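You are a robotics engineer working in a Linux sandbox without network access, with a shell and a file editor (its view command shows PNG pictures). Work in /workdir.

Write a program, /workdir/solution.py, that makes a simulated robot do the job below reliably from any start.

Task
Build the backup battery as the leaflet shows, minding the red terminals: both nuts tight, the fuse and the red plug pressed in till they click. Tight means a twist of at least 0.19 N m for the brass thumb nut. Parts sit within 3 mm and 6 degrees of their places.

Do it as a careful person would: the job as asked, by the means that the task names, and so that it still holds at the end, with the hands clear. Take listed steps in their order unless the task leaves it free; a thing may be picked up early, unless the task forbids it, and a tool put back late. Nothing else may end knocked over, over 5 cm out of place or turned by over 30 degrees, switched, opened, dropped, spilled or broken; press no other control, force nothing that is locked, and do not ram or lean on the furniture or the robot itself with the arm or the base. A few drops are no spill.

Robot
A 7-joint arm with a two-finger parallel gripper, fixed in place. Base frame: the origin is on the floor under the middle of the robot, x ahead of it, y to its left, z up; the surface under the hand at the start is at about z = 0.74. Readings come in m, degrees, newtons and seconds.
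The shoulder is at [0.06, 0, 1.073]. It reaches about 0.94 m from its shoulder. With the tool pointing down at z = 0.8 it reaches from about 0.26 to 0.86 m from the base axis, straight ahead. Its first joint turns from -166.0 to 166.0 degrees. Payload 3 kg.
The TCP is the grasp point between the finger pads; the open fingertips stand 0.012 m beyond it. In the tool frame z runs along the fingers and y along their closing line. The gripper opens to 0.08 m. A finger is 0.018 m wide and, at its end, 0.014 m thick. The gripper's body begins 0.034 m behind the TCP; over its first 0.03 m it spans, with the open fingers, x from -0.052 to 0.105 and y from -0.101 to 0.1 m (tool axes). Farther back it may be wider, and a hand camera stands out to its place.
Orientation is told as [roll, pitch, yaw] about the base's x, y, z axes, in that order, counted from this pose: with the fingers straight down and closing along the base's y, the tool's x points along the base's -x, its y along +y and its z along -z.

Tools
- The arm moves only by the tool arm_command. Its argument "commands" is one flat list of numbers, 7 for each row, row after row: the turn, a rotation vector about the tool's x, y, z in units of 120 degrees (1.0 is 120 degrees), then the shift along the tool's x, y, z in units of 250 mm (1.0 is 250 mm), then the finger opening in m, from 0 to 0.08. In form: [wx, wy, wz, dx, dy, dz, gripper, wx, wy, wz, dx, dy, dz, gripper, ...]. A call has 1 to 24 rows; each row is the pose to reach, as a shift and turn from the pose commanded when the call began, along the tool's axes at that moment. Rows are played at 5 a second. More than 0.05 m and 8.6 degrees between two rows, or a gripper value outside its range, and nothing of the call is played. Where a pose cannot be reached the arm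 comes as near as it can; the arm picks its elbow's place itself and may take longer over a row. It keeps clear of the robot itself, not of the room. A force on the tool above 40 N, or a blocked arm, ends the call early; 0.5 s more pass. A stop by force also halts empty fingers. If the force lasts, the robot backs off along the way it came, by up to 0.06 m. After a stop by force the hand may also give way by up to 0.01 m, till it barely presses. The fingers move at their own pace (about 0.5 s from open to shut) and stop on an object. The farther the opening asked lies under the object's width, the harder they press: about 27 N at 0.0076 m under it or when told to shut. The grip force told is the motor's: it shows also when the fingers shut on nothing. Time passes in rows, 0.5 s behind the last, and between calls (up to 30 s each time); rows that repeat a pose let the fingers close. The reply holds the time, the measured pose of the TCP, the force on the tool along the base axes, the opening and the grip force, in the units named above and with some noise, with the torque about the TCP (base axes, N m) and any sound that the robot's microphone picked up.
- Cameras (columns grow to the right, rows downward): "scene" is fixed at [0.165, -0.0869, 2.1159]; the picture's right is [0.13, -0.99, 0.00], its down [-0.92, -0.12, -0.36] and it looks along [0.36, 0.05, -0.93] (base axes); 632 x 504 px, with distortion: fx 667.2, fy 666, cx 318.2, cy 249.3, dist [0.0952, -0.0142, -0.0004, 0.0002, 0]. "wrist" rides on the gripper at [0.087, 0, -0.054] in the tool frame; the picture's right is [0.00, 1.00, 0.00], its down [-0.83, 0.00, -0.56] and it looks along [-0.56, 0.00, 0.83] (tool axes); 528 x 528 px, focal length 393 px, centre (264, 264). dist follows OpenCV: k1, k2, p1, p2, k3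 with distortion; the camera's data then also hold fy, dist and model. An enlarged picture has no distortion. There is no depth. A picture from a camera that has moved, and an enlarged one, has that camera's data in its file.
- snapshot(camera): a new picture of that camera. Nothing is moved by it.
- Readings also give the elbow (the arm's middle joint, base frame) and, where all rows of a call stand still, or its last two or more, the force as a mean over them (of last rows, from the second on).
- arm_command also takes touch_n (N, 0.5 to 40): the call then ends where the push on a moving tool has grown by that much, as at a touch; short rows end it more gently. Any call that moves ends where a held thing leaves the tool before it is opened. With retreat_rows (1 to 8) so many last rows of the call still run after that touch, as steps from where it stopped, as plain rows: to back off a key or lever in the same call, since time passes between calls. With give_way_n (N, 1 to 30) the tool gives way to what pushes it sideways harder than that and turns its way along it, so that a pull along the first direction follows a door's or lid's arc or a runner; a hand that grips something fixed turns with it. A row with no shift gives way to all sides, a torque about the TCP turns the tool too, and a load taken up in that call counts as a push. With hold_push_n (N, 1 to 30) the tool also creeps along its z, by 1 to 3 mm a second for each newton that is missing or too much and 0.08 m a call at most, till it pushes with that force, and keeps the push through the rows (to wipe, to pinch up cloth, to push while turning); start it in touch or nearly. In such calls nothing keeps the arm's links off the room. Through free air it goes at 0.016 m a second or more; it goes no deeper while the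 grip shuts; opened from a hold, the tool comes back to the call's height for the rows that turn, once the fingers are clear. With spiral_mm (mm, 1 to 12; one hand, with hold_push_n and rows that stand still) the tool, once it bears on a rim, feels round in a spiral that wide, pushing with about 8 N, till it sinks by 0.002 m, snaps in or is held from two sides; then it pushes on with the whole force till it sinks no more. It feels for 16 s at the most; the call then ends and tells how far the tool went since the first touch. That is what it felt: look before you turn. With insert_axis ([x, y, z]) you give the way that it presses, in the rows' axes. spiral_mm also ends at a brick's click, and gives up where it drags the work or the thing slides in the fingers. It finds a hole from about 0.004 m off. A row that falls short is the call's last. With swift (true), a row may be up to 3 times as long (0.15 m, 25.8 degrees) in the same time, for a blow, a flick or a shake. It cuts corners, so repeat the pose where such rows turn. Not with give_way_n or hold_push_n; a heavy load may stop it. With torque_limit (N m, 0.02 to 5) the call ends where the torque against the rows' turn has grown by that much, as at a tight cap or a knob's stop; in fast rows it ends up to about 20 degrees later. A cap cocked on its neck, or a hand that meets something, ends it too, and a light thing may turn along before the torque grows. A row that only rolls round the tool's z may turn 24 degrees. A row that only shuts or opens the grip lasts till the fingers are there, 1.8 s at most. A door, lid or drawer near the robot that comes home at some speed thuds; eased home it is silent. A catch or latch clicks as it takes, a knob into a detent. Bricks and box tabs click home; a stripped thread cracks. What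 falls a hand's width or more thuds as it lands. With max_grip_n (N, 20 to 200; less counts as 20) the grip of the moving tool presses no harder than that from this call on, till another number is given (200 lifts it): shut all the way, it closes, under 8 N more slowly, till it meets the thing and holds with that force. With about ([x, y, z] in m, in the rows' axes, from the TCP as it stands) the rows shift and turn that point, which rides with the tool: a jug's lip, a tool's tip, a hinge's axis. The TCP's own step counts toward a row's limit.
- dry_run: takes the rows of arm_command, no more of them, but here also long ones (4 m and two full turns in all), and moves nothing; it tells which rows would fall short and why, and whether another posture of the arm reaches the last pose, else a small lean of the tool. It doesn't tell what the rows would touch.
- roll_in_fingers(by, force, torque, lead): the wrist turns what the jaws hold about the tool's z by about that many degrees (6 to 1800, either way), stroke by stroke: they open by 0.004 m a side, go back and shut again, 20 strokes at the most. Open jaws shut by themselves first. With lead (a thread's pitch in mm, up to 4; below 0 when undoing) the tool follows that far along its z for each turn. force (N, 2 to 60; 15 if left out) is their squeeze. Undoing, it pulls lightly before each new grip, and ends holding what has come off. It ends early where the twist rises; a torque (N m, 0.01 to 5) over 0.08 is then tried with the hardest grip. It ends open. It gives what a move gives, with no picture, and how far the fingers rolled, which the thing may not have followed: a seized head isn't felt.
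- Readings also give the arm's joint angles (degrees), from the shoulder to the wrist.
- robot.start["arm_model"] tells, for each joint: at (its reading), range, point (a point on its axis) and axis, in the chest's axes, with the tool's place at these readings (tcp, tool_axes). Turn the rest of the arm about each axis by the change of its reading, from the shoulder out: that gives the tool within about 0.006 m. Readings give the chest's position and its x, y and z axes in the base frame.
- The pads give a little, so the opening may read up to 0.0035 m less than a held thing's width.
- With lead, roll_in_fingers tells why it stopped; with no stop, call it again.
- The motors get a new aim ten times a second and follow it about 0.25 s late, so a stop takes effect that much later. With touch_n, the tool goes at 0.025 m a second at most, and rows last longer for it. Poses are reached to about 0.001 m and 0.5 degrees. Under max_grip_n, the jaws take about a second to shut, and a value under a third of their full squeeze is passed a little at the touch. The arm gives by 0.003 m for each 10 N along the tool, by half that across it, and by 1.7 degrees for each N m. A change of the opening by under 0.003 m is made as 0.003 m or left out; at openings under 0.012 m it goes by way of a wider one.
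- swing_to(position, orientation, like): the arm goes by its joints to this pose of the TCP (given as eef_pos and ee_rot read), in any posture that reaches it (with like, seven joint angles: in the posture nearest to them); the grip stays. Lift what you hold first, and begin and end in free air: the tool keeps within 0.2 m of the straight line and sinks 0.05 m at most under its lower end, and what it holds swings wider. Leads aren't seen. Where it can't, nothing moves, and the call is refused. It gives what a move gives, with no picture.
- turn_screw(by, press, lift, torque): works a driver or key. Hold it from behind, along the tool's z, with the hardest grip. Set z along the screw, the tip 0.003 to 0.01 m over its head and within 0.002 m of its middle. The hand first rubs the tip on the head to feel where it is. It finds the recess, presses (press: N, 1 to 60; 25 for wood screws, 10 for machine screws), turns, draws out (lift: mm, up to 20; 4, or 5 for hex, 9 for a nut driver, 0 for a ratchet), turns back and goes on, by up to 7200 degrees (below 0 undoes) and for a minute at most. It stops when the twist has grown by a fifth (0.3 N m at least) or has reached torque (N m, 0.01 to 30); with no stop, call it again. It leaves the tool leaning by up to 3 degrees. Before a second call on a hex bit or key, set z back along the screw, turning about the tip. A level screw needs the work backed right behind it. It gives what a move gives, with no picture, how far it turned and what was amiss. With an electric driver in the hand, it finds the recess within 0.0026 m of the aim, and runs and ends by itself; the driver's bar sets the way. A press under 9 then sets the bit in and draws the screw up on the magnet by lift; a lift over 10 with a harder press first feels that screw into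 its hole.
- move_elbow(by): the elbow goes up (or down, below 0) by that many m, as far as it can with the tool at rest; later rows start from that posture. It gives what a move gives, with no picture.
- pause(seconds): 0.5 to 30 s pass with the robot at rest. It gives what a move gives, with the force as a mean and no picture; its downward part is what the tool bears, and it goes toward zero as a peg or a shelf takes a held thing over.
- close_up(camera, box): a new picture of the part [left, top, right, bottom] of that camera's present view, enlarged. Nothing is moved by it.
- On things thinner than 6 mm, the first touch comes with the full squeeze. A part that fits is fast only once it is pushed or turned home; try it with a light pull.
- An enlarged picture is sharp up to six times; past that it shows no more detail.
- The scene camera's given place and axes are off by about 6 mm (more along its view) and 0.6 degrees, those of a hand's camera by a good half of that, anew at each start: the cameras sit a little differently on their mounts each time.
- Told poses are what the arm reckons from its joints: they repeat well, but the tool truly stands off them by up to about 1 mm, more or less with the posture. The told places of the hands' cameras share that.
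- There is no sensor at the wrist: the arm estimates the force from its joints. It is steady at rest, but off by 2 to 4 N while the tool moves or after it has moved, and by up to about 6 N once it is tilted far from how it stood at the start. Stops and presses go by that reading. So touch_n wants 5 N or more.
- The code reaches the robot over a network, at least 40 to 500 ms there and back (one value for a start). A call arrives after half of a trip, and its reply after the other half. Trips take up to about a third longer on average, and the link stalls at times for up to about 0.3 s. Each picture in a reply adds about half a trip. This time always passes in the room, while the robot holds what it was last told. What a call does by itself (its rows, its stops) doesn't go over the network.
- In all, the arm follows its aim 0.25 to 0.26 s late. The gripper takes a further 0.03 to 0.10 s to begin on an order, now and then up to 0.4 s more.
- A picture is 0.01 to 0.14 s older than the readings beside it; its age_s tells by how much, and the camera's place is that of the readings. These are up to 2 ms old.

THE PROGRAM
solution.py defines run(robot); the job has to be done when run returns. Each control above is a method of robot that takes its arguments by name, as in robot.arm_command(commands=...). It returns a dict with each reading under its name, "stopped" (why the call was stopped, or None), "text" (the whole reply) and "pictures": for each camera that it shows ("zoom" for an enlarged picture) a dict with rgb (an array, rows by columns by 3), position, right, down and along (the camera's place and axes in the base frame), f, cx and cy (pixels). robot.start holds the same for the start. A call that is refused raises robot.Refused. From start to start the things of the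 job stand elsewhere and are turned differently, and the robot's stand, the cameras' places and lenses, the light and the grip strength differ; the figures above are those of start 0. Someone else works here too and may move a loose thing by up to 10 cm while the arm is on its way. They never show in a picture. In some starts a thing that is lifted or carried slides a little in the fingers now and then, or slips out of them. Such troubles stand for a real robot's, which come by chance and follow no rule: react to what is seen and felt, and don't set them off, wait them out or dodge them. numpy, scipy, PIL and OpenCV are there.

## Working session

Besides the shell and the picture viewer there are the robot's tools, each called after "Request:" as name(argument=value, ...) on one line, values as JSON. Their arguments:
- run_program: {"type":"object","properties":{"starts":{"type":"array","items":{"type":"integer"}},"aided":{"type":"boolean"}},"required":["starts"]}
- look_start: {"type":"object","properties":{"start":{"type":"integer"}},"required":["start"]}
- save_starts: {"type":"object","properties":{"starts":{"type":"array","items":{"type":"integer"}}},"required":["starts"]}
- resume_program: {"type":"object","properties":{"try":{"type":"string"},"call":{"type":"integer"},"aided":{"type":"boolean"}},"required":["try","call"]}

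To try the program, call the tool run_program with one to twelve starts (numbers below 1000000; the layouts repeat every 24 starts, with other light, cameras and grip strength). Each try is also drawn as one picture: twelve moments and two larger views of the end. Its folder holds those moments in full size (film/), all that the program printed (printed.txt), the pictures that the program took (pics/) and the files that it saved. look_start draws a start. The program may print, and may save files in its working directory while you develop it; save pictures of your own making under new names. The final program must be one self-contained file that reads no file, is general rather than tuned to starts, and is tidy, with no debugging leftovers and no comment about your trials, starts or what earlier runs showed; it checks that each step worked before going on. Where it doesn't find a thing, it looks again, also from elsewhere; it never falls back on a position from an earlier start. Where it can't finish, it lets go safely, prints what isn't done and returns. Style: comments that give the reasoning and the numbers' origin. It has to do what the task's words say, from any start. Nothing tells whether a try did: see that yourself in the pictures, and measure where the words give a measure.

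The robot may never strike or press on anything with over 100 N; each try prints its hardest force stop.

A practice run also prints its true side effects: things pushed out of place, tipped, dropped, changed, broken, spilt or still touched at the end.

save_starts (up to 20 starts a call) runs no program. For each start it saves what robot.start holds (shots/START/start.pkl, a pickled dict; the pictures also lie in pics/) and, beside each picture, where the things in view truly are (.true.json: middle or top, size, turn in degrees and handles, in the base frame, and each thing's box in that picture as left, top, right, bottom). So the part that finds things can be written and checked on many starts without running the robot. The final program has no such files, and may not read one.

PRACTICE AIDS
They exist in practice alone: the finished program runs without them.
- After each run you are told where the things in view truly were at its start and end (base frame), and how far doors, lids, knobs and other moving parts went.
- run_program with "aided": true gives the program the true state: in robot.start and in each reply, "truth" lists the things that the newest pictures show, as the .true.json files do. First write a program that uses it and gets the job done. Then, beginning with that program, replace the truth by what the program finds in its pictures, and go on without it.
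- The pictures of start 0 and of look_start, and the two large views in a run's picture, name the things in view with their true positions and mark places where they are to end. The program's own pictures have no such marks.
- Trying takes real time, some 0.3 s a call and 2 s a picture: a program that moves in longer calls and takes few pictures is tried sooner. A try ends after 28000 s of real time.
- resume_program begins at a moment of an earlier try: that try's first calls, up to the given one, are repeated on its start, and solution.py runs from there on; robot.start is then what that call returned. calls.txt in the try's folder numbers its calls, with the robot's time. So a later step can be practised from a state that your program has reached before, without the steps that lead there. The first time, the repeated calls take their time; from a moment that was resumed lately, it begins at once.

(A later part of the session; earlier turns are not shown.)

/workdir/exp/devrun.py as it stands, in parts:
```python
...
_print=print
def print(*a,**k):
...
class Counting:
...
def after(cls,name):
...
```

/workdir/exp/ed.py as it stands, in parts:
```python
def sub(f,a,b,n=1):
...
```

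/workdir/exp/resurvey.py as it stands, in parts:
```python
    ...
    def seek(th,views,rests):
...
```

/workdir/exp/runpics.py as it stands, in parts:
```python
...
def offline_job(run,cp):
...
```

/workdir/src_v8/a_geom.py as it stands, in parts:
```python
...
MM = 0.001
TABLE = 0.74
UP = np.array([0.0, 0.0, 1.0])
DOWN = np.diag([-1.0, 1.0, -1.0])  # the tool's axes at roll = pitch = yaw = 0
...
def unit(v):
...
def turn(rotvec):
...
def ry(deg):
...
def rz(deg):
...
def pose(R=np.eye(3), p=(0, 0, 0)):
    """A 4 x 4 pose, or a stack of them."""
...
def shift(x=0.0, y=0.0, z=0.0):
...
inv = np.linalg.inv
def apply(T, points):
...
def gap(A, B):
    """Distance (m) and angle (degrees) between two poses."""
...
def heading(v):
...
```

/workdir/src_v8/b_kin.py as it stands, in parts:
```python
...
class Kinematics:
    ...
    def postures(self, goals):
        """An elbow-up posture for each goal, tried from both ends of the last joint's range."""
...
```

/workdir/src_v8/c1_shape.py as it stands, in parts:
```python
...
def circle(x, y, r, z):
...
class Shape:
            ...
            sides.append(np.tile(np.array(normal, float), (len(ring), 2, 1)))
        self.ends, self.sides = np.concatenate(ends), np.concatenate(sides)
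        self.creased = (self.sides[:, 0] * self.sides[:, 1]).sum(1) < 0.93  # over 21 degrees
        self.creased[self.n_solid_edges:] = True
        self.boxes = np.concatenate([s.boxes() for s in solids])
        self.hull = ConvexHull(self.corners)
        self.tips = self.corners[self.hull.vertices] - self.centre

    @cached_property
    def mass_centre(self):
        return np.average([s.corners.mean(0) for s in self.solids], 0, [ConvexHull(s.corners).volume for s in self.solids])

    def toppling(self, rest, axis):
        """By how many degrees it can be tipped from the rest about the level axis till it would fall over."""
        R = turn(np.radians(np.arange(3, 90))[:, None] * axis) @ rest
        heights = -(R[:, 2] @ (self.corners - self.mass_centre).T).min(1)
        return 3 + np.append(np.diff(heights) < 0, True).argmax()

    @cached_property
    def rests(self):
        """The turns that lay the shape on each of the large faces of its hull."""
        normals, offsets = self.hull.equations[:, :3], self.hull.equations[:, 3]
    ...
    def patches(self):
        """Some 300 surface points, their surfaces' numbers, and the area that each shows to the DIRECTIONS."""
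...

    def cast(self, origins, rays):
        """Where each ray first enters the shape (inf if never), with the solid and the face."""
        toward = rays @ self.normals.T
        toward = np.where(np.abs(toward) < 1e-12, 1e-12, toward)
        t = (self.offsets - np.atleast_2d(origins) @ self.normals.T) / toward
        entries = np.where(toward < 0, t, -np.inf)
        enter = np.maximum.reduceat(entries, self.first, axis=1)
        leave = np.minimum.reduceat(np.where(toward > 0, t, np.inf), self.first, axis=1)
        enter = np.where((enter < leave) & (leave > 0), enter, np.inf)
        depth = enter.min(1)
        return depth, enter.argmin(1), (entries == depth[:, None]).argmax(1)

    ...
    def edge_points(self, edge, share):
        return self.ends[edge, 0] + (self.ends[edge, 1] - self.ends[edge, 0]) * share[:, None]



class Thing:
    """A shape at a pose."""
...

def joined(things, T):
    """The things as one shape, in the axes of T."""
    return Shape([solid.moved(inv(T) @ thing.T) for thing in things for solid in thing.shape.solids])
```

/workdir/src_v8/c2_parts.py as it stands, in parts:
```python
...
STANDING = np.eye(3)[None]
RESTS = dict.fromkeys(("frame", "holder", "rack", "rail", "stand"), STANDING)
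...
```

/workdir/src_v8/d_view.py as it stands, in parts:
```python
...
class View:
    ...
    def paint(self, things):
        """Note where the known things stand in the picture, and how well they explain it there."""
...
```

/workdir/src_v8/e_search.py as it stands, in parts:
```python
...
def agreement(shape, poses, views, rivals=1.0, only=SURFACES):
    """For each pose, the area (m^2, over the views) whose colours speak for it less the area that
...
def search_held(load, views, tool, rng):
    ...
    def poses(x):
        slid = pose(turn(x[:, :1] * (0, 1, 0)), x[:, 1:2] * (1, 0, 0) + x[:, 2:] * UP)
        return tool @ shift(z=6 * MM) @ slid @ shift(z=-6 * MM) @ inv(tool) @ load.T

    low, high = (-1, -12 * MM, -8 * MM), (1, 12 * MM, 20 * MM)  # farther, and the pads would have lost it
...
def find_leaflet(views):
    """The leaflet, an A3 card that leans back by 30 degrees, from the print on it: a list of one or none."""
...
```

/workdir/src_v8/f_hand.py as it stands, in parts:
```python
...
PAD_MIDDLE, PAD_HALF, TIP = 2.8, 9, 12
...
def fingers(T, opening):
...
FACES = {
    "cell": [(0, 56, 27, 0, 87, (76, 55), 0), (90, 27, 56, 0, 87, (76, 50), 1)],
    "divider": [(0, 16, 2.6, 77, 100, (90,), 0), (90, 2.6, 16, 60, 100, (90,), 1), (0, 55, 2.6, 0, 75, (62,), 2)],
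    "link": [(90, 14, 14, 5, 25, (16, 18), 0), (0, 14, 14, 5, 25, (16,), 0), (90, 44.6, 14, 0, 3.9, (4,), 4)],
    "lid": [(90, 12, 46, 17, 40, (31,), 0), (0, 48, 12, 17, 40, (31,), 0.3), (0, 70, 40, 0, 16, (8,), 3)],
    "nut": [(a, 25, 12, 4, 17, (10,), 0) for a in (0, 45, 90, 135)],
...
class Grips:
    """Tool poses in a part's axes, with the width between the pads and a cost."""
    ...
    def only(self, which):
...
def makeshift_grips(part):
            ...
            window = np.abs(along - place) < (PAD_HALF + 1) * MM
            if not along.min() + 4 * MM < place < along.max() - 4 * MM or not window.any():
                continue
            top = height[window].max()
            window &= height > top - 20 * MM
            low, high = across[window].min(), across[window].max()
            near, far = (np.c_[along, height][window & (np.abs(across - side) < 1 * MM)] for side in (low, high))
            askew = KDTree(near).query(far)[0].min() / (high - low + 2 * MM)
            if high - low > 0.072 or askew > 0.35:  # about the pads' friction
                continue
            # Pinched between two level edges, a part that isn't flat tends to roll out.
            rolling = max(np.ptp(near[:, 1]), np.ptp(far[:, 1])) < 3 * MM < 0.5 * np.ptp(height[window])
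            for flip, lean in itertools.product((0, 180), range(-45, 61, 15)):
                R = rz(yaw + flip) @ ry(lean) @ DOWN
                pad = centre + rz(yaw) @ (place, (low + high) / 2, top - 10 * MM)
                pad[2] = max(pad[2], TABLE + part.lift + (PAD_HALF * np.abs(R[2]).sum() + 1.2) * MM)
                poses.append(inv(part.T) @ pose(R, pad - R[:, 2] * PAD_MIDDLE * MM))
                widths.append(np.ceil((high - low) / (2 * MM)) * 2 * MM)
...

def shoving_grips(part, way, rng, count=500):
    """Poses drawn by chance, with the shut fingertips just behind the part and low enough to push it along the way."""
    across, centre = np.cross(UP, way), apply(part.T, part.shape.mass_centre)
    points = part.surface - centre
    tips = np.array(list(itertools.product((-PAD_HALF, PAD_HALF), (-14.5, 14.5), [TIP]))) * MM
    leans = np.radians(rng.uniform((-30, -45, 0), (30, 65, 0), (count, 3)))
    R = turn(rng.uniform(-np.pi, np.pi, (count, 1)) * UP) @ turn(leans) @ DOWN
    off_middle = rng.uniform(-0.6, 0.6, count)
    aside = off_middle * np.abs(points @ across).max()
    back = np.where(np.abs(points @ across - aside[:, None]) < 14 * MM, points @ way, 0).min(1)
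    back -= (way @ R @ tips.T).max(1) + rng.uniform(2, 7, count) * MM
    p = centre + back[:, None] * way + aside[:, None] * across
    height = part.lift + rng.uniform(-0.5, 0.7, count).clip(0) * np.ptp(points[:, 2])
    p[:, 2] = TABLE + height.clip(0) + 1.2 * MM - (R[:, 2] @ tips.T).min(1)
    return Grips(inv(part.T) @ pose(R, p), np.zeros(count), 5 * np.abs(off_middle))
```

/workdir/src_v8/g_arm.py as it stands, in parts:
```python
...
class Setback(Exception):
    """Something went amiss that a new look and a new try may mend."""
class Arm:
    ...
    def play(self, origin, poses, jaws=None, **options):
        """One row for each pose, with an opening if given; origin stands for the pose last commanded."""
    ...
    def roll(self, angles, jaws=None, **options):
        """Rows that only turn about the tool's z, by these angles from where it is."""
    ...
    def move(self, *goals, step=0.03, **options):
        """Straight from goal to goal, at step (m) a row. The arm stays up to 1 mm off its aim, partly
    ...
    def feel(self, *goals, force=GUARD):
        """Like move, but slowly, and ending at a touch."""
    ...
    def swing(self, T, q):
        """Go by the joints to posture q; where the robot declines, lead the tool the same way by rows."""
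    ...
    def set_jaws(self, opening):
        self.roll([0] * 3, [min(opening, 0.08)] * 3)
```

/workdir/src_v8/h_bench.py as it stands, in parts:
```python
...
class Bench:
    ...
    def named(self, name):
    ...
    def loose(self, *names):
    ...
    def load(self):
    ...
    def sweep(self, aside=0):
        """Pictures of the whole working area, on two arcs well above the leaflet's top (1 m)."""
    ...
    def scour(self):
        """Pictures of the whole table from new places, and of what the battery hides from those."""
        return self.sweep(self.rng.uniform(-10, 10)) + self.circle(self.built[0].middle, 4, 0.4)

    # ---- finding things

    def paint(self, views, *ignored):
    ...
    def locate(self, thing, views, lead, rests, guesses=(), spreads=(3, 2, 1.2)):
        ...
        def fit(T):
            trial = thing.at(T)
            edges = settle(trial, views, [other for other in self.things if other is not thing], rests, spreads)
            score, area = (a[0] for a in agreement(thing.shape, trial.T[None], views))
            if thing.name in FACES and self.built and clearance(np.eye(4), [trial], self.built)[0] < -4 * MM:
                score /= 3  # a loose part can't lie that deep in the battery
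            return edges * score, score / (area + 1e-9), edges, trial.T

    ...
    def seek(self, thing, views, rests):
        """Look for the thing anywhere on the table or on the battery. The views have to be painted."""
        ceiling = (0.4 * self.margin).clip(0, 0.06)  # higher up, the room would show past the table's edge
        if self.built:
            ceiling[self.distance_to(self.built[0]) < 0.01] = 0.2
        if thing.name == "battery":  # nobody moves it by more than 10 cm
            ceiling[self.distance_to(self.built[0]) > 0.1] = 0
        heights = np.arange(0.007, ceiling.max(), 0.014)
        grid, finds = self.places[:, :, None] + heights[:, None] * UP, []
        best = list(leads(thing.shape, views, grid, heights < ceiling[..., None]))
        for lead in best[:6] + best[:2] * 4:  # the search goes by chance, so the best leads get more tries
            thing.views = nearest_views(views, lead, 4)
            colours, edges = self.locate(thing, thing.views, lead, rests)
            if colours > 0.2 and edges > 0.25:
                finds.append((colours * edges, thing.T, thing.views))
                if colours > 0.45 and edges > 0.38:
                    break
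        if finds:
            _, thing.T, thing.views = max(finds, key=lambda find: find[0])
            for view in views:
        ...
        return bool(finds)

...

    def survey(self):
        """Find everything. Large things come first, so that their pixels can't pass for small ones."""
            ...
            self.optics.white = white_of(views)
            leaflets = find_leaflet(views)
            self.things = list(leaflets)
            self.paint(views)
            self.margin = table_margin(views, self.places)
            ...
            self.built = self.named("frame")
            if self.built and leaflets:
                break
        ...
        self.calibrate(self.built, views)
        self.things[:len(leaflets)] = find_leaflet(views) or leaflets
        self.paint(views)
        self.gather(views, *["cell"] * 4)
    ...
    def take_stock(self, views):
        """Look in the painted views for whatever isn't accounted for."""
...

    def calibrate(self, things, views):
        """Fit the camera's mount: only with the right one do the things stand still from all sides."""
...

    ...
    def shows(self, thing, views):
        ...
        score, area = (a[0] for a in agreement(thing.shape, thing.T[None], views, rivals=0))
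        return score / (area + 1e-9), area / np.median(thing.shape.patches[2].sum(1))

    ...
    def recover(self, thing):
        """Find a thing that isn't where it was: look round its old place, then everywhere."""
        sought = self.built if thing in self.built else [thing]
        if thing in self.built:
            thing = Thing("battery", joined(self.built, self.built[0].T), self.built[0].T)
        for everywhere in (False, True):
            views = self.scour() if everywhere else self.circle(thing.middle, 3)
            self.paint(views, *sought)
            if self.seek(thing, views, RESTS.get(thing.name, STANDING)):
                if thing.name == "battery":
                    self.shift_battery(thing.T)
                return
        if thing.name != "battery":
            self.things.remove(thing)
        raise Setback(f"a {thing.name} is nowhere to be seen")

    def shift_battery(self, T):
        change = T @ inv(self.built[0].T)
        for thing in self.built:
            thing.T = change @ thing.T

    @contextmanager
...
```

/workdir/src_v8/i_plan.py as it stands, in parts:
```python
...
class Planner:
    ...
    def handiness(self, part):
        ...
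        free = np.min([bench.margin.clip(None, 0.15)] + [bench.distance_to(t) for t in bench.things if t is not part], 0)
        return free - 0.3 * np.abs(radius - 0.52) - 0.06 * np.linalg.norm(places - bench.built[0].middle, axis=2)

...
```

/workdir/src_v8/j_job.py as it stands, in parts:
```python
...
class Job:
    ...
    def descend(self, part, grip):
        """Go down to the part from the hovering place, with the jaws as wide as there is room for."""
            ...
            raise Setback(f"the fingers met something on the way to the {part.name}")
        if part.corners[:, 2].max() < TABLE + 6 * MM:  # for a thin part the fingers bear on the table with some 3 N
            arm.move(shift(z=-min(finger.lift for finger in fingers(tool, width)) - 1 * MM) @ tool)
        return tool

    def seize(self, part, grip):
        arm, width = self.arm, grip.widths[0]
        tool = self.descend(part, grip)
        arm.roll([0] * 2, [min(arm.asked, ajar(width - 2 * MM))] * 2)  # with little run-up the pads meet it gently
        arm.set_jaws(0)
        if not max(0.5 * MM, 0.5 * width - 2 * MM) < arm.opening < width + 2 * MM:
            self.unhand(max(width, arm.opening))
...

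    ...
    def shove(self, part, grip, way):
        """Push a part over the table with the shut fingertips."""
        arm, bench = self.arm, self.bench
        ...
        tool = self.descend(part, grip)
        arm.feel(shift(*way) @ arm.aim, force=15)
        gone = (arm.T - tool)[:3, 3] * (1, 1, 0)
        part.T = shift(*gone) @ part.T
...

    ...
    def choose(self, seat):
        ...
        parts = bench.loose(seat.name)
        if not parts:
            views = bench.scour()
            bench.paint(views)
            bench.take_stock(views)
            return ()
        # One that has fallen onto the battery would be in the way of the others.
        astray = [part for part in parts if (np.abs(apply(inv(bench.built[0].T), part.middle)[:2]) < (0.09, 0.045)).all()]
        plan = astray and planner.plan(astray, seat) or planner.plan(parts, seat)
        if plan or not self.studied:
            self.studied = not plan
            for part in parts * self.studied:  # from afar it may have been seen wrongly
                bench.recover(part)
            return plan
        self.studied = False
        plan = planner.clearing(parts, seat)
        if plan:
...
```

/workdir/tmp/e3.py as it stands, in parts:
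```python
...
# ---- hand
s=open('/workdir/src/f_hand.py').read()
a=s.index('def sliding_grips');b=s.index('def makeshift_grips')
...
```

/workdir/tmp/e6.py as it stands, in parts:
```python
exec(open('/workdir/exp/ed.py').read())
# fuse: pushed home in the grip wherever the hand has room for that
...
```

```bash
cd /workdir && grep -v "SITS NOT" runs/035_start107/log.txt | grep -n -A5 "SHOVE" | cut -c1-190 | head -70; grep -v "SITS NOT" runs/035_start107/log.txt | sed -n '/^\[138[0-9]/,/^\[143[0-9]/p' | cut -c1-190
```

```text
93:[ 303  579.9] SHOVE cell [0.65 0.14 0.75] [-37.59  13.68   0.  ] lean 16
94-[ 308  604.1]   recover rack [0.65 0.23 0.75] shows (np.float64(-0.4262973152137091), np.float64(0.519208230202599))
95-[ 360  679.4] PRINT cell 4: a rack is nowhere to be seen
96-[ 360  679.4] plan cell 4 NONE 0.6s
97-[ 360  679.4]   recover cell [0.65 0.14 0.75] shows (np.float64(-0.4262973152137091), np.float64(0.519208230202599))
98-[ 369  704.6]   found [0.65 0.14 0.75] [0.02 0.18] lift -0.0 tilt 90
--
242:[ 910 1780.7] SHOVE divider [0.59 0.1  0.75] [-80.   0.   0.] lean 52
243-[ 915 1797.3]   inspect [0.97 0.59] [ 0.11 -0.05 -0.66]mm [-0.2  -0.76  0.05]deg lift -0.9 tilt 89
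244-[ 920 1804.3]    ! arm_command stopped in row 1: the force on the tool changed by as much as was asked; the commanded pose now lies on the ro F [2.0, 1.0, -0.5] g 0.0 None []
245-[ 921 1806.9]   recover divider [0.59 0.1  0.75] shows (np.float64(0.0), np.float64(0.0))
246-[ 931 1820.3]   found [0.59 0.1  0.75] [0.98 0.73] lift -1.0 tilt 89
247-[ 931 1820.3] REVIEW [0.59 0.1  0.75]
--
254:[ 947 1842.2] SHOVE divider [0.59 0.1  0.75] [-80.   0.   0.] lean 36
255-[ 954 1864.4]   inspect [0.96 0.65] [-0.22 -0.14 -0.25]mm [ 0.13 -0.03 -0.14]deg lift -0.4 tilt 90
256-[ 965 1882.8]   recover divider [0.51 0.1  0.75] shows (np.float64(0.7798550922561399), np.float64(1.0133810902788047))
257-[ 976 1902.3]   found [0.59 0.1  0.75] [0.99 0.7 ] lift -1.0 tilt 90
258-[ 976 1902.3]   shoved [ 0.15 -0.05 -0.06]
259-[ 976 1902.3] plan the right divider NONE 0.3s
--
263:[ 985 1916.7] SHOVE divider [0.59 0.1  0.75] [-80.   0.   0.] lean 32
264-[ 990 1932.2]   inspect [0.97 0.64] [ 0.23 -0.03  0.03]mm [ 0.12 -0.16 -0.47]deg lift -1.0 tilt 90
265-[1001 1950.5]   recover divider [0.51 0.1  0.75] shows (np.float64(0.0), np.float64(0.0))
266-[1011 1965.2]   found [0.59 0.1  0.75] [0.98 0.69] lift -1.0 tilt 90
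267-[1011 1965.2]   shoved [ 0.23 -0.31 -0.02]
268-[1011 1965.2] plan the right divider NONE 0.3s
--
272:[1020 1979.7] SHOVE divider [0.59 0.1  0.75] [-80.   0.   0.] lean 35
273-[1025 1994.1]   inspect [0.97 0.64] [-0.04  0.06  0.13]mm [-0.28  0.2  -0.31]deg lift -1.0 tilt 90
274-[1029 1998.5]    ! arm_command stopped in row 4: the force on the tool changed by as much as was asked; the commanded pose now lies on the ro F [1.9, 0.6, 1.1] g 0.0 None []
275-[1030 2002.2]   recover divider [0.59 0.1  0.75] shows (np.float64(0.0), np.float64(0.0))
276-[1040 2016.4]   found [0.59 0.1  0.75] [0.99 0.72] lift -0.3 tilt 90
277-[1040 2016.4] REVIEW [0.59 0.1  0.75]
--
284:[1056 2037.4] SHOVE divider [0.59 0.1  0.75] [-80.   0.   0.] lean 28
285-[1061 2052.6]   inspect [1.   0.67] [-0.07  0.13  0.18]mm [-0.2   0.66 -0.24]deg lift -0.8 tilt 90
286-[1072 2071.1]   recover divider [0.51 0.1  0.75] shows (np.float64(0.0), np.float64(0.0))
287-[1082 2085.7]   found [0.58 0.1  0.75] [0.98 0.69] lift -1.0 tilt 89
288-[1082 2085.7]   shoved [-16.13   1.88  -0.79]
289-[1082 2085.7] plan the right divider NONE 0.3s
--
293:[1091 2100.1] SHOVE divider [0.58 0.1  0.75] [-80.   0.   0.] lean 30
294-[1098 2120.4]   inspect [0.99 0.65] [-0.15 -0.52  0.38]mm [-0.1   0.29  0.33]deg lift -0.6 tilt 90
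295-[1109 2138.7]   recover divider [0.5  0.1  0.75] shows (np.float64(0.7585498412643518), np.float64(1.0454264798969668))
296-[1120 2156.9]   found [0.56 0.11 0.74] [0.97 0.72] lift -0.0 tilt 90
297-[1120 2156.9]   shoved [-14.14   3.33  -5.28]
298-[1120 2156.9] plan the right divider at [0.56 0.11 0.74] w 56.0 tcp [-13.68  -0.    40.74] lean 15>15 table [ 0.57 -0.27  0.76] tilt 90>90 cost 8.0 9.5s
--
386:[1424 2604.1] SHOVE lid [ 0.96 -0.1   0.76] [23.49  8.55  0.  ] lean 32
387-[1429 2624.7]   inspect [0.85 0.7 ] [-0.16  1.05  0.12]mm [ 0.53 -0.04  0.08]deg lift 0.2 tilt 29
388-[1440 2640.9]   recover lid [ 0.99 -0.09  0.76] shows (np.float64(0.0), np.float64(0.0))
389-[1449 2651.5]   found [ 0.96 -0.1   0.76] [0.85 0.78] lift -0.0 tilt 28
390-[1449 2651.5]   shoved [ 0.04 -0.17  0.  ]
391-[1449 2651.5] plan the lid NONE 0.9s
--
395:[1457 2661.0] SHOVE lid [ 0.96 -0.1   0.76] [23.49  8.55  0.  ] lean 31
396-[1462 2682.4]   inspect [0.86 0.67] [-0.16  1.08 -0.01]mm [ 0.7  -0.03  0.05]deg lift 0.0 tilt 29
397-[1473 2698.9]   recover lid [ 0.99 -0.09  0.76] shows (np.float64(0.0), np.float64(0.0))
398-[1482 2709.9]   found [ 0.96 -0.1   0.76] [0.85 0.79] lift -0.0 tilt 28
399-[1482 2709.9]   shoved [-0.03 -0.09 -0.  ]
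400-[1482 2709.9] plan the lid NONE 0.9s
--
404:[1490 2719.1] SHOVE lid [ 0.96 -0.1   0.76] [23.49  8.55  0.  ] lean 32
405-[1495 2738.3]   inspect [0.86 0.64] [-0.28  0.22 -0.12]mm [ 0.   -0.02 -0.03]deg lift -0.0 tilt 28
406-[1506 2754.9]   recover lid [ 0.99 -0.09  0.76] shows (np.float64(0.0), np.float64(0.0))
407-[1516 2765.4]   found [ 0.96 -0.1   0.76] [0.84 0.78] lift -0.0 tilt 28
408-[1516 2765.4]   shoved [ 0.18 -0.08 -0.  ]
409-[1516 2765.4] plan the lid NONE 0.9s
--
[1382 2533.0]    ! arm_command stopped in row 3: the held thing left the tool; the commanded pose is now the measured one F [2.0, 0.1, 1.8] g 0.0 None []
[1383 2535.8]   recover lid [ 0.93 -0.12  0.77] shows (np.float64(0.0), np.float64(0.0))
[1392 2548.2]   found [ 0.95 -0.13  0.76] [0.93 0.74] lift -0.0 tilt 28
[1392 2548.2] PRINT the lid: the lid slipped out of the fingers
[1392 2548.2] plan the lid at [ 0.95 -0.13  0.76] w 66.0 tcp [ 8.96 25.78 30.88] lean 45>45 table [0.47 0.23 0.76] tilt 28>28 cost 12.4 12.6s
[1396 2568.0]   inspect [0.89 0.59] [-0.45  0.07 -0.04]mm [-0.   -0.02 -0.03]deg lift -0.0 tilt 28
[1406 2583.4]   recover lid [ 0.95 -0.13  0.76] shows (np.float64(0.0), np.float64(0.0))
[1416 2594.4]   found [ 0.96 -0.1   0.76] [0.89 0.76] lift -0.0 tilt 28
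[1416 2594.4] PRINT the lid: the grip on the lid failed
[1416 2594.4] plan the lid NONE 1.0s
[1416 2594.4]   recover lid [ 0.96 -0.1   0.76] shows (np.float64(0.0), np.float64(0.0))
[1424 2604.1]   found [ 0.96 -0.1   0.76] [0.86 0.78] lift -0.0 tilt 28
[1424 2604.1] plan the lid NONE 0.9s
[1424 2604.1] SHOVE lid [ 0.96 -0.1   0.76] [23.49  8.55  0.  ] lean 32
[1429 2624.7]   inspect [0.85 0.7 ] [-0.16  1.05  0.12]mm [ 0.53 -0.04  0.08]deg lift 0.2 tilt 29
[1440 2640.9]   recover lid [ 0.99 -0.09  0.76] shows (np.float64(0.0), np.float64(0.0))
[1449 2651.5]   found [ 0.96 -0.1   0.76] [0.85 0.78] lift -0.0 tilt 28
[1449 2651.5]   shoved [ 0.04 -0.17  0.  ]
[1449 2651.5] plan the lid NONE 0.9s
[1449 2651.5]   recover lid [ 0.96 -0.1   0.76] shows (np.float64(0.0), np.float64(0.0))
[1457 2661.0]   found [ 0.96 -0.1   0.76] [0.88 0.78] lift -0.0 tilt 28
[1457 2661.0] plan the lid NONE 0.9s
[1457 2661.0] SHOVE lid [ 0.96 -0.1   0.76] [23.49  8.55  0.  ] lean 31
[1462 2682.4]   inspect [0.86 0.67] [-0.16  1.08 -0.01]mm [ 0.7  -0.03  0.05]deg lift 0.0 tilt 29
[1473 2698.9]   recover lid [ 0.99 -0.09  0.76] shows (np.float64(0.0), np.float64(0.0))
[1482 2709.9]   found [ 0.96 -0.1   0.76] [0.85 0.79] lift -0.0 tilt 28
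[1482 2709.9]   shoved [-0.03 -0.09 -0.  ]
[1482 2709.9] plan the lid NONE 0.9s
[1482 2709.9]   recover lid [ 0.96 -0.1   0.76] shows (np.float64(0.0), np.float64(0.0))
[1490 2719.1]   found [ 0.96 -0.1   0.76] [0.86 0.77] lift -0.0 tilt 28
[1490 2719.1] plan the lid NONE 0.9s
[1490 2719.1] SHOVE lid [ 0.96 -0.1   0.76] [23.49  8.55  0.  ] lean 32
[1495 2738.3]   inspect [0.86 0.64] [-0.28  0.22 -0.12]mm [ 0.   -0.02 -0.03]deg lift -0.0 tilt 28
[1506 2754.9]   recover lid [ 0.99 -0.09  0.76] shows (np.float64(0.0), np.float64(0.0))
[1516 2765.4]   found [ 0.96 -0.1   0.76] [0.84 0.78] lift -0.0 tilt 28
[1516 2765.4]   shoved [ 0.18 -0.08 -0.  ]
[1516 2765.4] plan the lid NONE 0.9s
[1516 2765.4]   recover lid [ 0.96 -0.1   0.76] shows (np.float64(0.0), np.float64(0.0))
[1524 2776.2]   found [ 0.96 -0.1   0.76] [0.88 0.76] lift -0.0 tilt 28
[1524 2776.2] plan the lid NONE 0.9s
[1524 2776.2] SHOVE lid [ 0.96 -0.1   0.76] [19.15 16.07  0.  ] lean 30
[1529 2795.9]   inspect [0.86 0.63] [-0.15  0.27 -0.15]mm [-0.   -0.02 -0.04]deg lift -0.0 tilt 28
[1540 2812.3]   recover lid [ 0.98 -0.09  0.76] shows (np.float64(0.0), np.float64(0.0))
[1550 2823.7]   found [ 0.98 -0.1   0.76] [0.88 0.76] lift -0.0 tilt 28
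[1550 2823.7]   shoved [10.62  5.43 -0.  ]
[1550 2823.7] plan the lid NONE 0.8s
[1550 2823.7]   recover lid [ 0.98 -0.1   0.76] shows (np.float64(0.0), np.float64(0.0))
[1558 2833.2]   found [ 0.98 -0.1   0.76] [0.86 0.79] lift -0.0 tilt 28
[1558 2833.2] plan the lid NONE 0.9s
[1558 2833.2] PRINT the lid: the hand has no room
[1558 2833.2] plan the lid NONE 0.8s
[1558 2833.2]   recover lid [ 0.98 -0.1   0.76] shows (np.float64(0.0), np.float64(0.0))
[1566 2867.3]   found [ 0.98 -0.1   0.76] [0.9  0.77] lift -0.0 tilt 28
[1566 2867.3] plan the lid NONE 0.8s
[1566 2867.3] PRINT the lid: the hand has no room
[1566 2867.3] plan the lid NONE 0.9s
[1566 2867.3]   recover lid [ 0.98 -0.1   0.76] shows (np.float64(0.0), np.float64(0.0))
[1574 2903.3]   found [ 0.98 -0.1   0.76] [0.87 0.77] lift -0.0 tilt 28
[1574 2903.3] plan the lid NONE 0.9s
[1574 2903.3] PRINT the lid: the hand has no room
[1574 2903.3] plan the lid NONE 0.8s
[1574 2903.3]   recover lid [ 0.98 -0.1   0.76] shows (np.float64(0.0), np.float64(0.0))
[1582 2939.6]   found [ 0.98 -0.1   0.76] [0.89 0.76] lift -0.0 tilt 28
[1582 2939.6] plan the lid NONE 0.9s
[1582 2939.6] PRINT the lid: the hand has no room
[1582 2939.6] plan the lid NONE 0.8s
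[1582 2939.6]   recover lid [ 0.98 -0.1   0.76] shows (np.float64(0.0), np.float64(0.0))
[1590 2974.8]   found [ 0.98 -0.1   0.76] [0.85 0.78] lift -0.0 tilt 28
[1590 2974.8] plan the lid NONE 0.9s
[1590 2974.8] PRINT the lid: the hand has no room
[1590 2974.8] plan the lid NONE 0.9s
[1590 2974.8]   recover lid [ 0.98 -0.1   0.76] shows (np.float64(0.0), np.float64(0.0))
[1598 3010.8]   found [ 0.98 -0.1   0.76] [0.87 0.77] lift -0.0 tilt 28
[1598 3010.8] plan the lid NONE 0.9s
[1598 3010.8] PRINT the lid: the hand has no room
[1598 3010.8] plan the lid NONE 0.9s
[1598 3010.8]   recover lid [ 0.98 -0.1   0.76] shows (np.float64(0.0), np.float64(0.0))
[1606 3047.9]   found [ 0.98 -0.1   0.76] [0.86 0.78] lift -0.0 tilt 28
[1606 3047.9] plan the lid NONE 0.8s
[1606 3047.9] PRINT the lid: the hand has no room
[1606 3047.9] plan the lid NONE 0.9s
[1606 3047.9]   recover lid [ 0.98 -0.1   0.76] shows (np.float64(0.0), np.float64(0.0))
[1614 3083.8]   found [ 0.98 -0.1   0.76] [0.88 0.76] lift -0.0 tilt 28
[1614 3083.8] plan the lid NONE 0.9s
[1614 3083.8] PRINT the lid: the hand has no room
[1614 3083.8] plan the lid NONE 0.9s
[1614 3083.8]   recover lid [ 0.98 -0.1   0.76] shows (np.float64(0.0), np.float64(0.0))
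[1622 3121.2]   found [ 0.98 -0.1   0.76] [0.86 0.77] lift -0.0 tilt 28
[1622 3121.2] plan the lid NONE 0.8s
[1622 3121.2] PRINT the lid: the hand has no room
[1622 3121.2] plan the lid NONE 0.8s
[1622 3121.2]   recover lid [ 0.98 -0.1   0.76] shows (np.float64(0.0), np.float64(0.0))
[1630 3156.9]   found [ 0.98 -0.1   0.76] [0.85 0.76] lift -0.0 tilt 28
[1630 3156.9] plan the lid NONE 0.9s
[1630 3156.9] PRINT the lid: the hand has no room
[1630 3156.9] PRINT Given up: the lid isn't in its place.
[1631 3185.6] PRINT Not done: the lid, the left nut, the right nut, the fuse, the plug.
[1631 3185.6] END real 2956 cpu 1122 rss 663
```

```bash
cd /workdir && cat > tmp/drag.py <<'EOF'
def run(robot):
    job=Job(Counting(robot));J[0]=job;arm=job.arm
    def where(name):
        t=arm.robot.snapshot(camera='scene')['truth'];t2=arm.robot.snapshot(camera='wrist').get('truth',[])
        return [(np.array(u['centre']),u['yaw'],u.get('tilt')) for u in t2+t if name in u['name']]
    for name,p,top,lean,press in (('yellow fuse',(.427,.435),.749,0,8),('yellow fuse',None,.749,30,8),('yellow fuse',None,.749,50,5),('fuse block',(.70,.24),.756,20,8),('thumb nut',(.63,.47),.757,20,8)):
        if p is None: p=after[:2]
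        out=unit(np.r_[p,0]);R=rz(heading(out))@ry(-lean)@DOWN
        tips=np.array(list(itertools.product((-9,9),(0,),[12])))*MM@R.T
        low=tips[tips[:,2]<tips[:,2].min()+1e-4].mean(0)
        T=pose(R,np.r_[p,top]-low)
        arm.move(shift(z=max(0,.95-arm.T[2,3]))@arm.T)
        q=arm.kin.postures(shift(z=.16)@T)[0][0];arm.swing(shift(z=.16)@T,q);arm.set_jaws(.06)
        w=where(name);before=min(w,key=lambda u:np.linalg.norm(u[0][:2]-p)) if w else (np.r_[p,0],0,0)
        T=pose(R,np.r_[before[0][:2],top]-low);arm.set_jaws(0)
        arm.move(shift(z=.02)@T);f0=np.array(arm.state['wrist_force'])
        arm.feel(shift(z=-.008)@T,force=press);f1=np.array(arm.state['wrist_force'])
        z=arm.T[2,3]
        arm.play(arm.aim,[shift(z=-press*.00015)@arm.aim]*2);f2=np.array(arm.state['wrist_force'])
        ok=arm.feel(shift(*-.03*out)@arm.aim,force=20);f3=np.array(arm.state['wrist_force'])
        gone=(arm.T-T)[:3,3]
        arm.move(shift(z=.12)@arm.T);arm.set_jaws(.06)
        w=where(name);a=min(w,key=lambda u:np.linalg.norm(u[0][:2]-p)) if w else before;after=a[0]
        _print(name,'lean',lean,'F',f0,f1,f2,f3,ok,'tool',gone*1e3,'part',(after-before[0])*1e3,before[1:],a[1:])
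    arm.move(shift(z=.1)@arm.T)
EOF
python3 build.py exp/devrun.py tmp/drag.py
cat > tmp/a.py <<'EOF'
exec(open('/workdir/exp/load.py').read());exec(open('/workdir/exp/runpics.py').read())
job=offline_job('035_start107',0);kin=job.arm.kin
for lean in (0,15,30,45,60,70,80):
    rs=np.arange(.8,1.1,.005);T=np.array([pose(ry(-lean)@DOWN,(r,0,.755)) for r in rs]);T2=np.array([pose(ry(lean)@DOWN,(r,0,.755)) for r in rs])
    print(lean,[rs[kin.postures(t)[1]].max() if kin.postures(t)[1].any() else None for t in (T,T2,T@pose(rz(180)),T@pose(rz(90)))],T[0,:3,2],(T[0]@job.bench.camera)[:3,3])
EOF
python3 tmp/a.py; cat src/b_kin.py
```

```text
2549 lines
0 [np.float64(0.8600000000000001), np.float64(0.8600000000000001), np.float64(0.8600000000000001), np.float64(0.8600000000000001)] [ 0.  0. -1.] [0.714 0.    0.808]
15 [np.float64(0.9050000000000001), np.float64(0.805), np.float64(0.9050000000000001), np.float64(0.9050000000000001)] [ 0.259  0.    -0.966] [0.703 0.    0.784]
30 [np.float64(0.9350000000000002), None, np.float64(0.9350000000000002), np.float64(0.9350000000000002)] [ 0.5    0.    -0.866] [0.699 0.    0.758]
45 [np.float64(0.9450000000000002), None, np.float64(0.9450000000000002), np.float64(0.9450000000000002)] [ 0.707  0.    -0.707] [0.702 0.    0.732]
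60 [np.float64(0.9350000000000002), None, np.float64(0.9350000000000002), np.float64(0.9350000000000002)] [ 0.866  0.    -0.5  ] [0.711 0.    0.707]
70 [None, None, None, None] [ 0.94   0.    -0.342] [0.721 0.    0.693]
80 [None, None, None, None] [ 0.985  0.    -0.174] [0.733 0.    0.68 ]

# ---------------------------------------------------------------- arm kinematics

class Kinematics:
    """The arm as robot.start["arm_model"] gives it; works on batches of postures (degrees)."""

    def __init__(self, start):
        model = start["arm_model"]
        chest = pose(np.array(start["chest axes"], float).T, start["chest position"])
        self.at = np.array(model["at"], float)
        self.lo, self.hi = np.array(model["range"], float).T
        self.points = apply(chest, model["point"])
        self.axes = unit(np.array(model["axis"], float) @ chest[:3, :3].T)
        axes = Rotation.from_matrix(np.array(model["tool_axes"], float).T).as_matrix()
        self.tool = chest @ pose(axes, model["tcp"])
        self.cross = np.array([np.cross(np.eye(3), a) for a in self.axes])

    def forward(self, q):
        """Tool poses, and each joint's point and axis."""
        q = np.radians(np.atleast_2d(q) - self.at)
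        n = len(q)
        R, t = np.tile(np.eye(3), (n, 1, 1)), np.zeros((n, 3))
        points, axes = np.empty((n, 7, 3)), np.empty((n, 7, 3))
        for j in range(7):
            points[:, j] = R @ self.points[j] + t
            axes[:, j] = R @ self.axes[j]
            K, a = self.cross[j], q[:, j, None, None]
            R = R @ (np.eye(3) + np.sin(a) * K + (1 - np.cos(a)) * (K @ K))
            t = points[:, j] - R @ self.points[j]
        T = np.tile(np.eye(4), (n, 1, 1))
        T[:, :3, :3] = R @ self.tool[:3, :3]
        T[:, :3, 3] = R @ self.tool[:3, 3] + t
        return T, points, axes

    def solve(self, goals, seeds, steps=40, margin=6.0, relax=0.0):
        """Damped least squares from the seeds. relax draws the spare freedom to an upright elbow
        and away from the joints' ends. Returns the postures and which of them reach."""
        goals = np.asarray(goals).reshape(-1, 4, 4)
        q = np.array(np.broadcast_to(seeds, (len(goals), 7)), float)
        lo, hi = self.lo + margin, self.hi - margin
        for k in range(steps + 1):
            T, points, axes = self.forward(q)
            dp = goals[:, :3, 3] - T[:, :3, 3]
            dw = Rotation.from_matrix(goals[:, :3, :3] @ T[:, :3, :3].transpose(0, 2, 1)).as_rotvec()
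            if k == steps:
                break
            error = np.concatenate([dp, 0.3 * dw], 1)
            error *= np.minimum(1, 0.15 / (np.linalg.norm(error, axis=1, keepdims=True) + 1e-9))
            J = np.concatenate([np.cross(axes, T[:, None, :3, 3] - points), 0.3 * axes], 2).transpose(0, 2, 1)
            wish = np.zeros_like(q)
            if relax and k < steps - 6:
                wish = np.clip(lo + 25 - q, 0, None) - np.clip(q - hi + 25, 0, None)
                wish[:, 2] -= 0.3 * q[:, 2]
                wish = np.radians(wish) * relax
            rest = error - (J @ wish[..., None])[..., 0]
            Jt = J.transpose(0, 2, 1)
            step = wish + (Jt @ np.linalg.solve(J @ Jt + 2e-4 * np.eye(6), rest[..., None]))[..., 0]
            q = np.clip(q + np.degrees(step), lo, hi)
        return q, (np.linalg.norm(dp, axis=1) < 0.001) & (np.linalg.norm(dw, axis=1) < 0.006)

    def postures(self, goals):
        """An elbow-up posture for each goal, tried from both ends of the last joint's range."""
        goals = np.asarray(goals).reshape(-1, 4, 4)
        wrists = goals[:, :3, 3] - 0.2 * goals[:, :3, 2]
        seeds = np.tile([0.0, 15, 0, 110, 0, 60, 0], (len(goals), 1))
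        seeds[:, 0] = np.degrees(np.arctan2(wrists[:, 1], wrists[:, 0] - self.points[0, 0]))
        seeds[:, 6] = -45
        T = self.forward(seeds)[0]
        local = T[:, :3, :3].transpose(0, 2, 1) @ goals[:, :3, :3]
        roll = np.degrees(np.arctan2(local[:, 1, 0] - local[:, 0, 1], local[:, 0, 0] + local[:, 1, 1]))
        seeds[:, 6] = np.clip(-45 + roll, self.lo[6] + 10, self.hi[6] - 10)
        return self.solve(goals, seeds, relax=0.3)

    def room(self, q):
        """Degrees left to the nearest joint end."""
        return np.minimum(q - self.lo, self.hi - q).min(-1)
```

Request:
run_program(starts=[32], aided=true)

```text
start 32: the program ran to its end; ended at 80 s after 72 calls; force stops 2, the hardest at 64 N; side effects: none; picture: runs/036_start32/film.png
truly, at the start (base frame, m): battery frame middle [0.532, 0.563, 0.821], turned 38.0 degrees; blue battery cell middle [0.548, 0.368, 0.79], turned 125.0 degrees; blue battery cell middle [0.187, 0.59, 0.79], turned 57.0 degrees; blue battery cell middle [0.454, 0.315, 0.79], turned 144.0 degrees; blue battery cell middle [0.267, 0.575, 0.79], turned 143.0 degrees; green cell divider middle [0.353, 0.671, 0.796], turned -74.0 degrees; orange cell link middle [0.523, 0.267, 0.757], turned -56.0 degrees; green cell divider middle [0.365, 0.63, 0.796], turned -74.0 degrees; orange cell link middle [0.661, 0.527, 0.753], turned 71.0 degrees; green cell divider middle [0.375, 0.594, 0.796], turned -74.0 degrees; orange cell link middle [0.661, 0.128, 0.753], turned 135.0 degrees; black battery lid middle [0.822, 0.371, 0.769], turned -157.0 degrees; brass thumb nut middle [0.635, 0.475, 0.748], turned 104.0 degrees; brass thumb nut middle [0.877, 0.26, 0.748], turned -134.0 degrees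; yellow fuse middle [0.427, 0.434, 0.744], turned 144.0 degrees; red isolator plug middle [0.616, 0.407, 0.749], turned -164.0 degrees
truly, at the end (base frame, m): battery frame middle [0.532, 0.563, 0.821], turned 38.0 degrees; blue battery cell middle [0.548, 0.368, 0.79], turned 125.0 degrees; blue battery cell middle [0.187, 0.59, 0.79], turned 57.0 degrees; blue battery cell middle [0.443, 0.296, 0.79], turned 148.0 degrees; blue battery cell middle [0.267, 0.575, 0.79], turned 143.0 degrees; green cell divider middle [0.353, 0.671, 0.796], turned -74.0 degrees; orange cell link middle [0.523, 0.267, 0.757], turned -56.0 degrees; green cell divider middle [0.365, 0.63, 0.796], turned -74.0 degrees; orange cell link middle [0.661, 0.527, 0.753], turned 71.0 degrees; green cell divider middle [0.375, 0.594, 0.796], turned -74.0 degrees; orange cell link middle [0.661, 0.128, 0.753], turned 135.0 degrees; black battery lid middle [0.822, 0.371, 0.769], turned -157.0 degrees; brass thumb nut middle [0.877, 0.26, 0.748], turned -134.0 degrees; yellow fuse middle [0.408, 0.414, 0.744], turned 144.0 degrees; link board middle [0.586, 0.285, 0.747], turned -32.0 degrees; lid rest middle [0.771, 0.359, 0.756], turned -65.0 degrees
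yellow fuse lean 0 F [ 1.4 -1.5 -1.6] [-0.1 -0.4 -0.9] [-0.4 -1.   1.4] [2.5 1.5 3.3] True tool [-20.8 -20.7   0.2] part [-19. -20.   0.] (144.0, 90) (144.0, 90)
yellow fuse lean 30 F [-0.3 -0.2 -1.1] [-0.6 -0.2  0. ] [-1.7 -1.2  2.8] [ 1.4  0.2 -0.6] True tool [-20.26 -16.88  35.71] part [0. 0. 0.] (144.0, 90) (144.0, 90)
yellow fuse lean 50 F [-1.  -1.   1.3] [-0.4 -1.   2.6] [-2.  -1.8  2.3] [ 0.2 -1.   0.7] True tool [-20.71 -22.27  51.99] part [0. 0. 0.] (144.0, 90) (144.0, 90)
fuse block lean 20 F [ 0.3  0.  -1. ] [ 0.8 -0.3 -0.1] [ 1.3 -0.6  1.3] [ 1.  -0.4  3.1] True tool [-27.92  -9.31   0.15] part [-30.  -5. 748.] (0, 0) (-45.0, 0)
thumb nut lean 20 F [ 0.  -1.  -0.7] [-0.6 -0.5  0. ] [0.7 0.  0.1] [ 0.1 -0.1 -0.5] True tool [-23.99 -18.    -9.35] part [-70.   6.   0.] (104.0, 0) (103.0, 0)
```

```bash
cd /workdir
cat > tmp/e7.py <<'EOF'
exec(open('/workdir/exp/ed.py').read())
# --- finds that are hardly seen
sub('h','''            score, area = (a[0] for a in agreement(thing.shape, trial.T[None], views))
            if thing.name in FACES''','''            score, area = (a[0] for a in agreement(thing.shape, trial.T[None], views))
            area = max(area, thing.shape.aspect)  # a sliver of the right colour proves little
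            if thing.name in FACES''')
sub('h','return edges * score, score / (area + 1e-9), edges, trial.T','return edges * score, score / area, edges, trial.T')
sub('h','area / np.median(thing.shape.patches[2].sum(1))','area / thing.shape.aspect')
sub('c1','''    def cast(self, origins, rays):''','''    @cached_property
    def aspect(self):
        """The area that one picture commonly shows of it."""
        return np.median(self.patches[2].sum(1))

    def cast(self, origins, rays):''')
sub('c1','''share[:, None]



class Thing''','''share[:, None]


class Thing''')
# --- leaflet
sub('h','''        """Pictures of the whole table from new places, and of what the battery hides from those."""
        return self.sweep(self.rng.uniform(-10, 10)) + self.circle(self.built[0].middle, 4, 0.4)
''','''        """Pictures of the whole table from new places, and of what the battery hides from those."""
        views = self.sweep(self.rng.uniform(-10, 10)) + self.circle(self.built[0].middle, 4, 0.4)
        self.place_leaflet(views)  # a falling part may have pushed it
        return views
''')
sub('h','''    def survey(self):''','''    def place_leaflet(self, views):
        leaflets = self.named("leaflet")
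        self.things = (find_leaflet(views) or leaflets) + [thing for thing in self.things if thing not in leaflets]

    def survey(self):''')
sub('h','''            leaflets = find_leaflet(views)
            self.things = list(leaflets)
''','''            self.things = find_leaflet(views)
''')
sub('h','if self.built and leaflets:','if self.built and self.named("leaflet"):')
sub('h','        self.things[:len(leaflets)] = find_leaflet(views) or leaflets\n','        self.place_leaflet(views)\n')
sub('h','''    def calibrate(self, things, views):''','''    def reconsider(self, doubtful):
        """Look anew, from near by and all over the table, for these things and for any that are missing."""
        views = [view for thing in doubtful for view in self.circle(thing.middle, 3)] + self.scour()
        self.things = [thing for thing in self.things if thing not in doubtful]
        self.paint(views)
        self.things += [thing for thing in doubtful if self.seek(thing, views, RESTS[thing.name])]
        self.take_stock(views)

    def calibrate(self, things, views):''')
sub('j','''        if not parts:
            views = bench.scour()
            bench.paint(views)
            bench.take_stock(views)
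            return ()
''','')
sub('j','''        if plan or not self.studied:
            self.studied = not plan
            for part in parts * self.studied:  # from afar it may have been seen wrongly
                bench.recover(part)
            return plan
        self.studied = False
''','''        self.studied = not (plan or self.studied and parts)
        if self.studied:  # something may have been seen wrongly
            bench.reconsider(parts)
        if plan or self.studied:
            return plan
''')
# --- rack with its dividers
sub('h','''        sought = self.built if thing in self.built else [thing]
        if thing in self.built:
            thing = Thing("battery", joined(self.built, self.built[0].T), self.built[0].T)
        for everywhere in (False, True):
            views = self.scour() if everywhere else self.circle(thing.middle, 3)
            self.paint(views, *sought)
            if self.seek(thing, views, RESTS.get(thing.name, STANDING)):
                if thing.name == "battery":
                    self.shift_battery(thing.T)
                return
        if thing.name != "battery":
            self.things.remove(thing)
        raise Setback(f"a {thing.name} is nowhere to be seen")

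    def shift_battery(self, T):
        change = T @ inv(self.built[0].T)
        for thing in self.built:
            thing.T = change @ thing.T
''','''        group = self.built if thing in self.built else [thing]
        if thing.name == "rack":  # the dividers that stand in it go with it
            group += [part for part in self.loose("divider") if gap(part.T, thing.T)[0] < 0.045 and part.T[2, 2] > 0.95]
        whole = thing if thing.name in FACES and thing not in self.built else Thing(
            group[0].name, joined(group, group[0].T), group[0].T)
        for everywhere in (False, True):
            views = self.scour() if everywhere else self.circle(whole.middle, 3)
            self.paint(views, *group)
            if self.seek(whole, views, RESTS[whole.name]):
                return move_together(group, whole.T)
        if thing not in self.built:
            self.things.remove(thing)
        raise Setback(f"a {whole.name} is nowhere to be seen")

    def shift_battery(self, T):
        move_together(self.built, T)
''')
sub('h','''        if thing.name == "battery":  # nobody''','''        if thing.name == "frame" and self.built:  # nobody''')
sub('c1','''def joined(things, T):''','''def move_together(things, T):
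    """Move the things as one piece till the first is at T."""
    change = T @ inv(things[0].T)
    for thing in things:
        thing.T = change @ thing.T


def joined(things, T):''')
# --- wedges
sub('f','''            if high - low > 0.072 or askew > 0.35:  # about the pads' friction
''','''            # A part that goes on widening past the pads' rims is a wedge, and would squirt out.
            flare = np.ptp(across[(np.abs(along - place) < (PAD_HALF + 6) * MM) & (height > top - 25 * MM)]) - (high - low)
            if high - low > 0.072 or askew > 0.35 or flare > 3 * MM:  # about what the pads' friction holds
''')
# --- shoves
s=open('/workdir/src/f_hand.py').read();s=s[:s.index('def shoving_grips')]+'''def shoving_grips(part, way, rng, count=600):
    """Poses drawn by chance from which the shut fingertips come down 3 mm to move the part along the way:
    onto the table just behind it, or onto the part itself, which clings to them better than to the table."""
    spots = apply(part.T, rng.choice(part.shape.patches[0], count)) - way * rng.uniform(0, 8 * MM, (count, 1))
    spots[:, 2] = TABLE + 0.3
    rims = [part.shape.cast(apply(inv(part.T), spots + 3 * MM * rz(angle)[:, 0]), np.tile(-part.T[2, :3], (count, 1)))
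            for angle in (0, 120, 240)]
    drops, faces = np.minimum([rim[0] for rim in rims], 0.3), rims[0][2]
    spots[:, 2] += 3 * MM - drops.min(0)
    # On the part they have to stay 3 mm off its edges, and to push within the pads' friction angle.
    slant = np.degrees(np.arccos((part.shape.normals[faces] @ part.T[:3, :3].T @ unit(UP - 0.5 * way)).clip(-1, 1)))
    usable = (drops.min(0) == 0.3) | (np.ptp(drops, axis=0) < 4 * MM) & (drops.max(0) < 0.3) & (slant < 40)
    leans = np.radians(rng.uniform((-30, -45, 0), (30, 65, 0), (count, 3)))
    R = turn(rng.uniform(-np.pi, np.pi, (count, 1)) * UP) @ turn(leans) @ DOWN
    corners = R @ np.array(list(itertools.product((-PAD_HALF, PAD_HALF), (-14.5, 14.5), [TIP]))).T * MM
    lowest = corners[np.arange(count), :, corners[:, 2].argmin(1)]
    off_middle = np.abs((spots - apply(part.T, part.shape.mass_centre)) @ np.cross(UP, way)) / part.shape.radius
    costs = 6 * off_middle + (spots[:, 2] - TABLE) / 0.03  # high up, a push may topple it
    return Grips(inv(part.T) @ pose(R, spots - lowest), np.zeros(count), costs).only(usable)
''';open('/workdir/src/f_hand.py','w').write(s)
sub('j','''        if part.corners[:, 2].max() < TABLE + 6 * MM:  # for a thin part the fingers bear on the table with some 3 N
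            arm.move(shift(z=-min(finger.lift for finger in fingers(tool, width)) - 1 * MM) @ tool)
        return tool
''','''        return tool
''')
sub('j','''        tool = self.descend(part, grip)
        arm.roll([0] * 2,''','''        tool = self.descend(part, grip)
        if part.corners[:, 2].max() < TABLE + 6 * MM:  # for a thin part the fingers bear on the table with some 3 N
            arm.move(shift(z=-min(finger.lift for finger in fingers(tool, width)) - 1 * MM) @ tool)
        arm.roll([0] * 2,''')
sub('j','"""Push a part over the table with the shut fingertips."""','"""Move a part over the table with the shut fingertips, which bear down with some 6 N."""')
sub('j','''        arm.feel(shift(*way) @ arm.aim, force=15)
''','''        arm.feel(shift(z=-0.01) @ tool, force=8)
        arm.move(shift(z=-1.5 * MM) @ arm.T)
        arm.feel(shift(*way) @ arm.aim, force=20)
''')
sub('i','''        return free - 0.3 * np.abs(radius - 0.52) - 0.06''','''        reach = 0.3 * np.abs(radius - 0.52) + 2 * (radius - 0.8).clip(0)
        return free - reach - 0.06''')
sub('g','''        self.roll([0] * 3, [min(opening, 0.08)] * 3)''','''        for _ in range(2):  # a stop by force would leave the fingers halted
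            if self.roll([0] * 3, [min(opening, 0.08)] * 3):
                break''')
EOF
python3 tmp/e7.py && python3 build.py && cat tmp/d3.py tmp/r1.py exp/why.py | head -90
```

```text
2493 lines
exec(open('/workdir/exp/dropsim.py').read())
for run,cp,k in eval(sys.argv[1]):
    job=offline_job(run,cp);job.bench.travel=lambda T,q:None;t=time.time()
    print(run,sim_place(job,SEATS[k]),'%.0fs'%(time.time()-t),flush=True)
exec(open('/workdir/exp/replay.py').read())
for S in sys.argv[1:]:
    t=time.time();job,d=replay(S);print('start',S,'%.0fs'%(time.time()-t));report(job,d)
    for th in job.bench.things:
        if th.name in('nut','link','fuse','plug'):
            c=[u for u in d['truth'] if TRUE.get(u['name'])==th.name]
            if not c: continue
            u=min(c,key=lambda u:np.linalg.norm(th.middle-u['centre']))
            if abs(angle_between(th.T[:3,2],UP)-u['tilt'])>10: print('  TILT',versus(th,d['truth']))
    sys.stdout.flush()
exec(open('/workdir/exp/plansim.py').read());exec(open('/workdir/exp/topview.py').read())
def why(b,part,T,grips,seat=None,stop=0):
    st=Station(b,part,T,grips,seat,stop);tools=T@grips.poses;kin=b.arm.kin;ways=way_up(tools)*st.rise
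    u=(tools[:,2,2]<-.15)&(np.abs(tools[:,2,1])<.65);out=[f'n {len(u)} down {u.sum()}']
    k=np.nonzero(u)[0]
    for name,obs in [('table',[TABLE_TOP,part.at(T)])]+[(t.name,[t]) for t in b.things if t is not part]:
        if not len(k): break
        ok=np.array([clearance(tools[i],hand(ajar(grips.widths[i])),obs,ways[i],7*MM)[0]>(0 if name=='table' else 1*MM) for i in k])
        if not ok.all(): out.append(f'{name} -{(~ok).sum()}')
        k=k[ok]
    if len(k):
        low,r=kin.postures(tools[k]);high,l=kin.solve(pose(p=ways[k])@tools[k],low,steps=20)
        a=np.minimum(b.arm_room(low),b.arm_room(high))>9*MM
        out.append(f'left {len(k)} reached {r.sum()} lifted {(r&l).sum()} armroom {(r&l&a).sum()} final {np.isfinite(st.costs).sum()}')
    return ', '.join(out)
```

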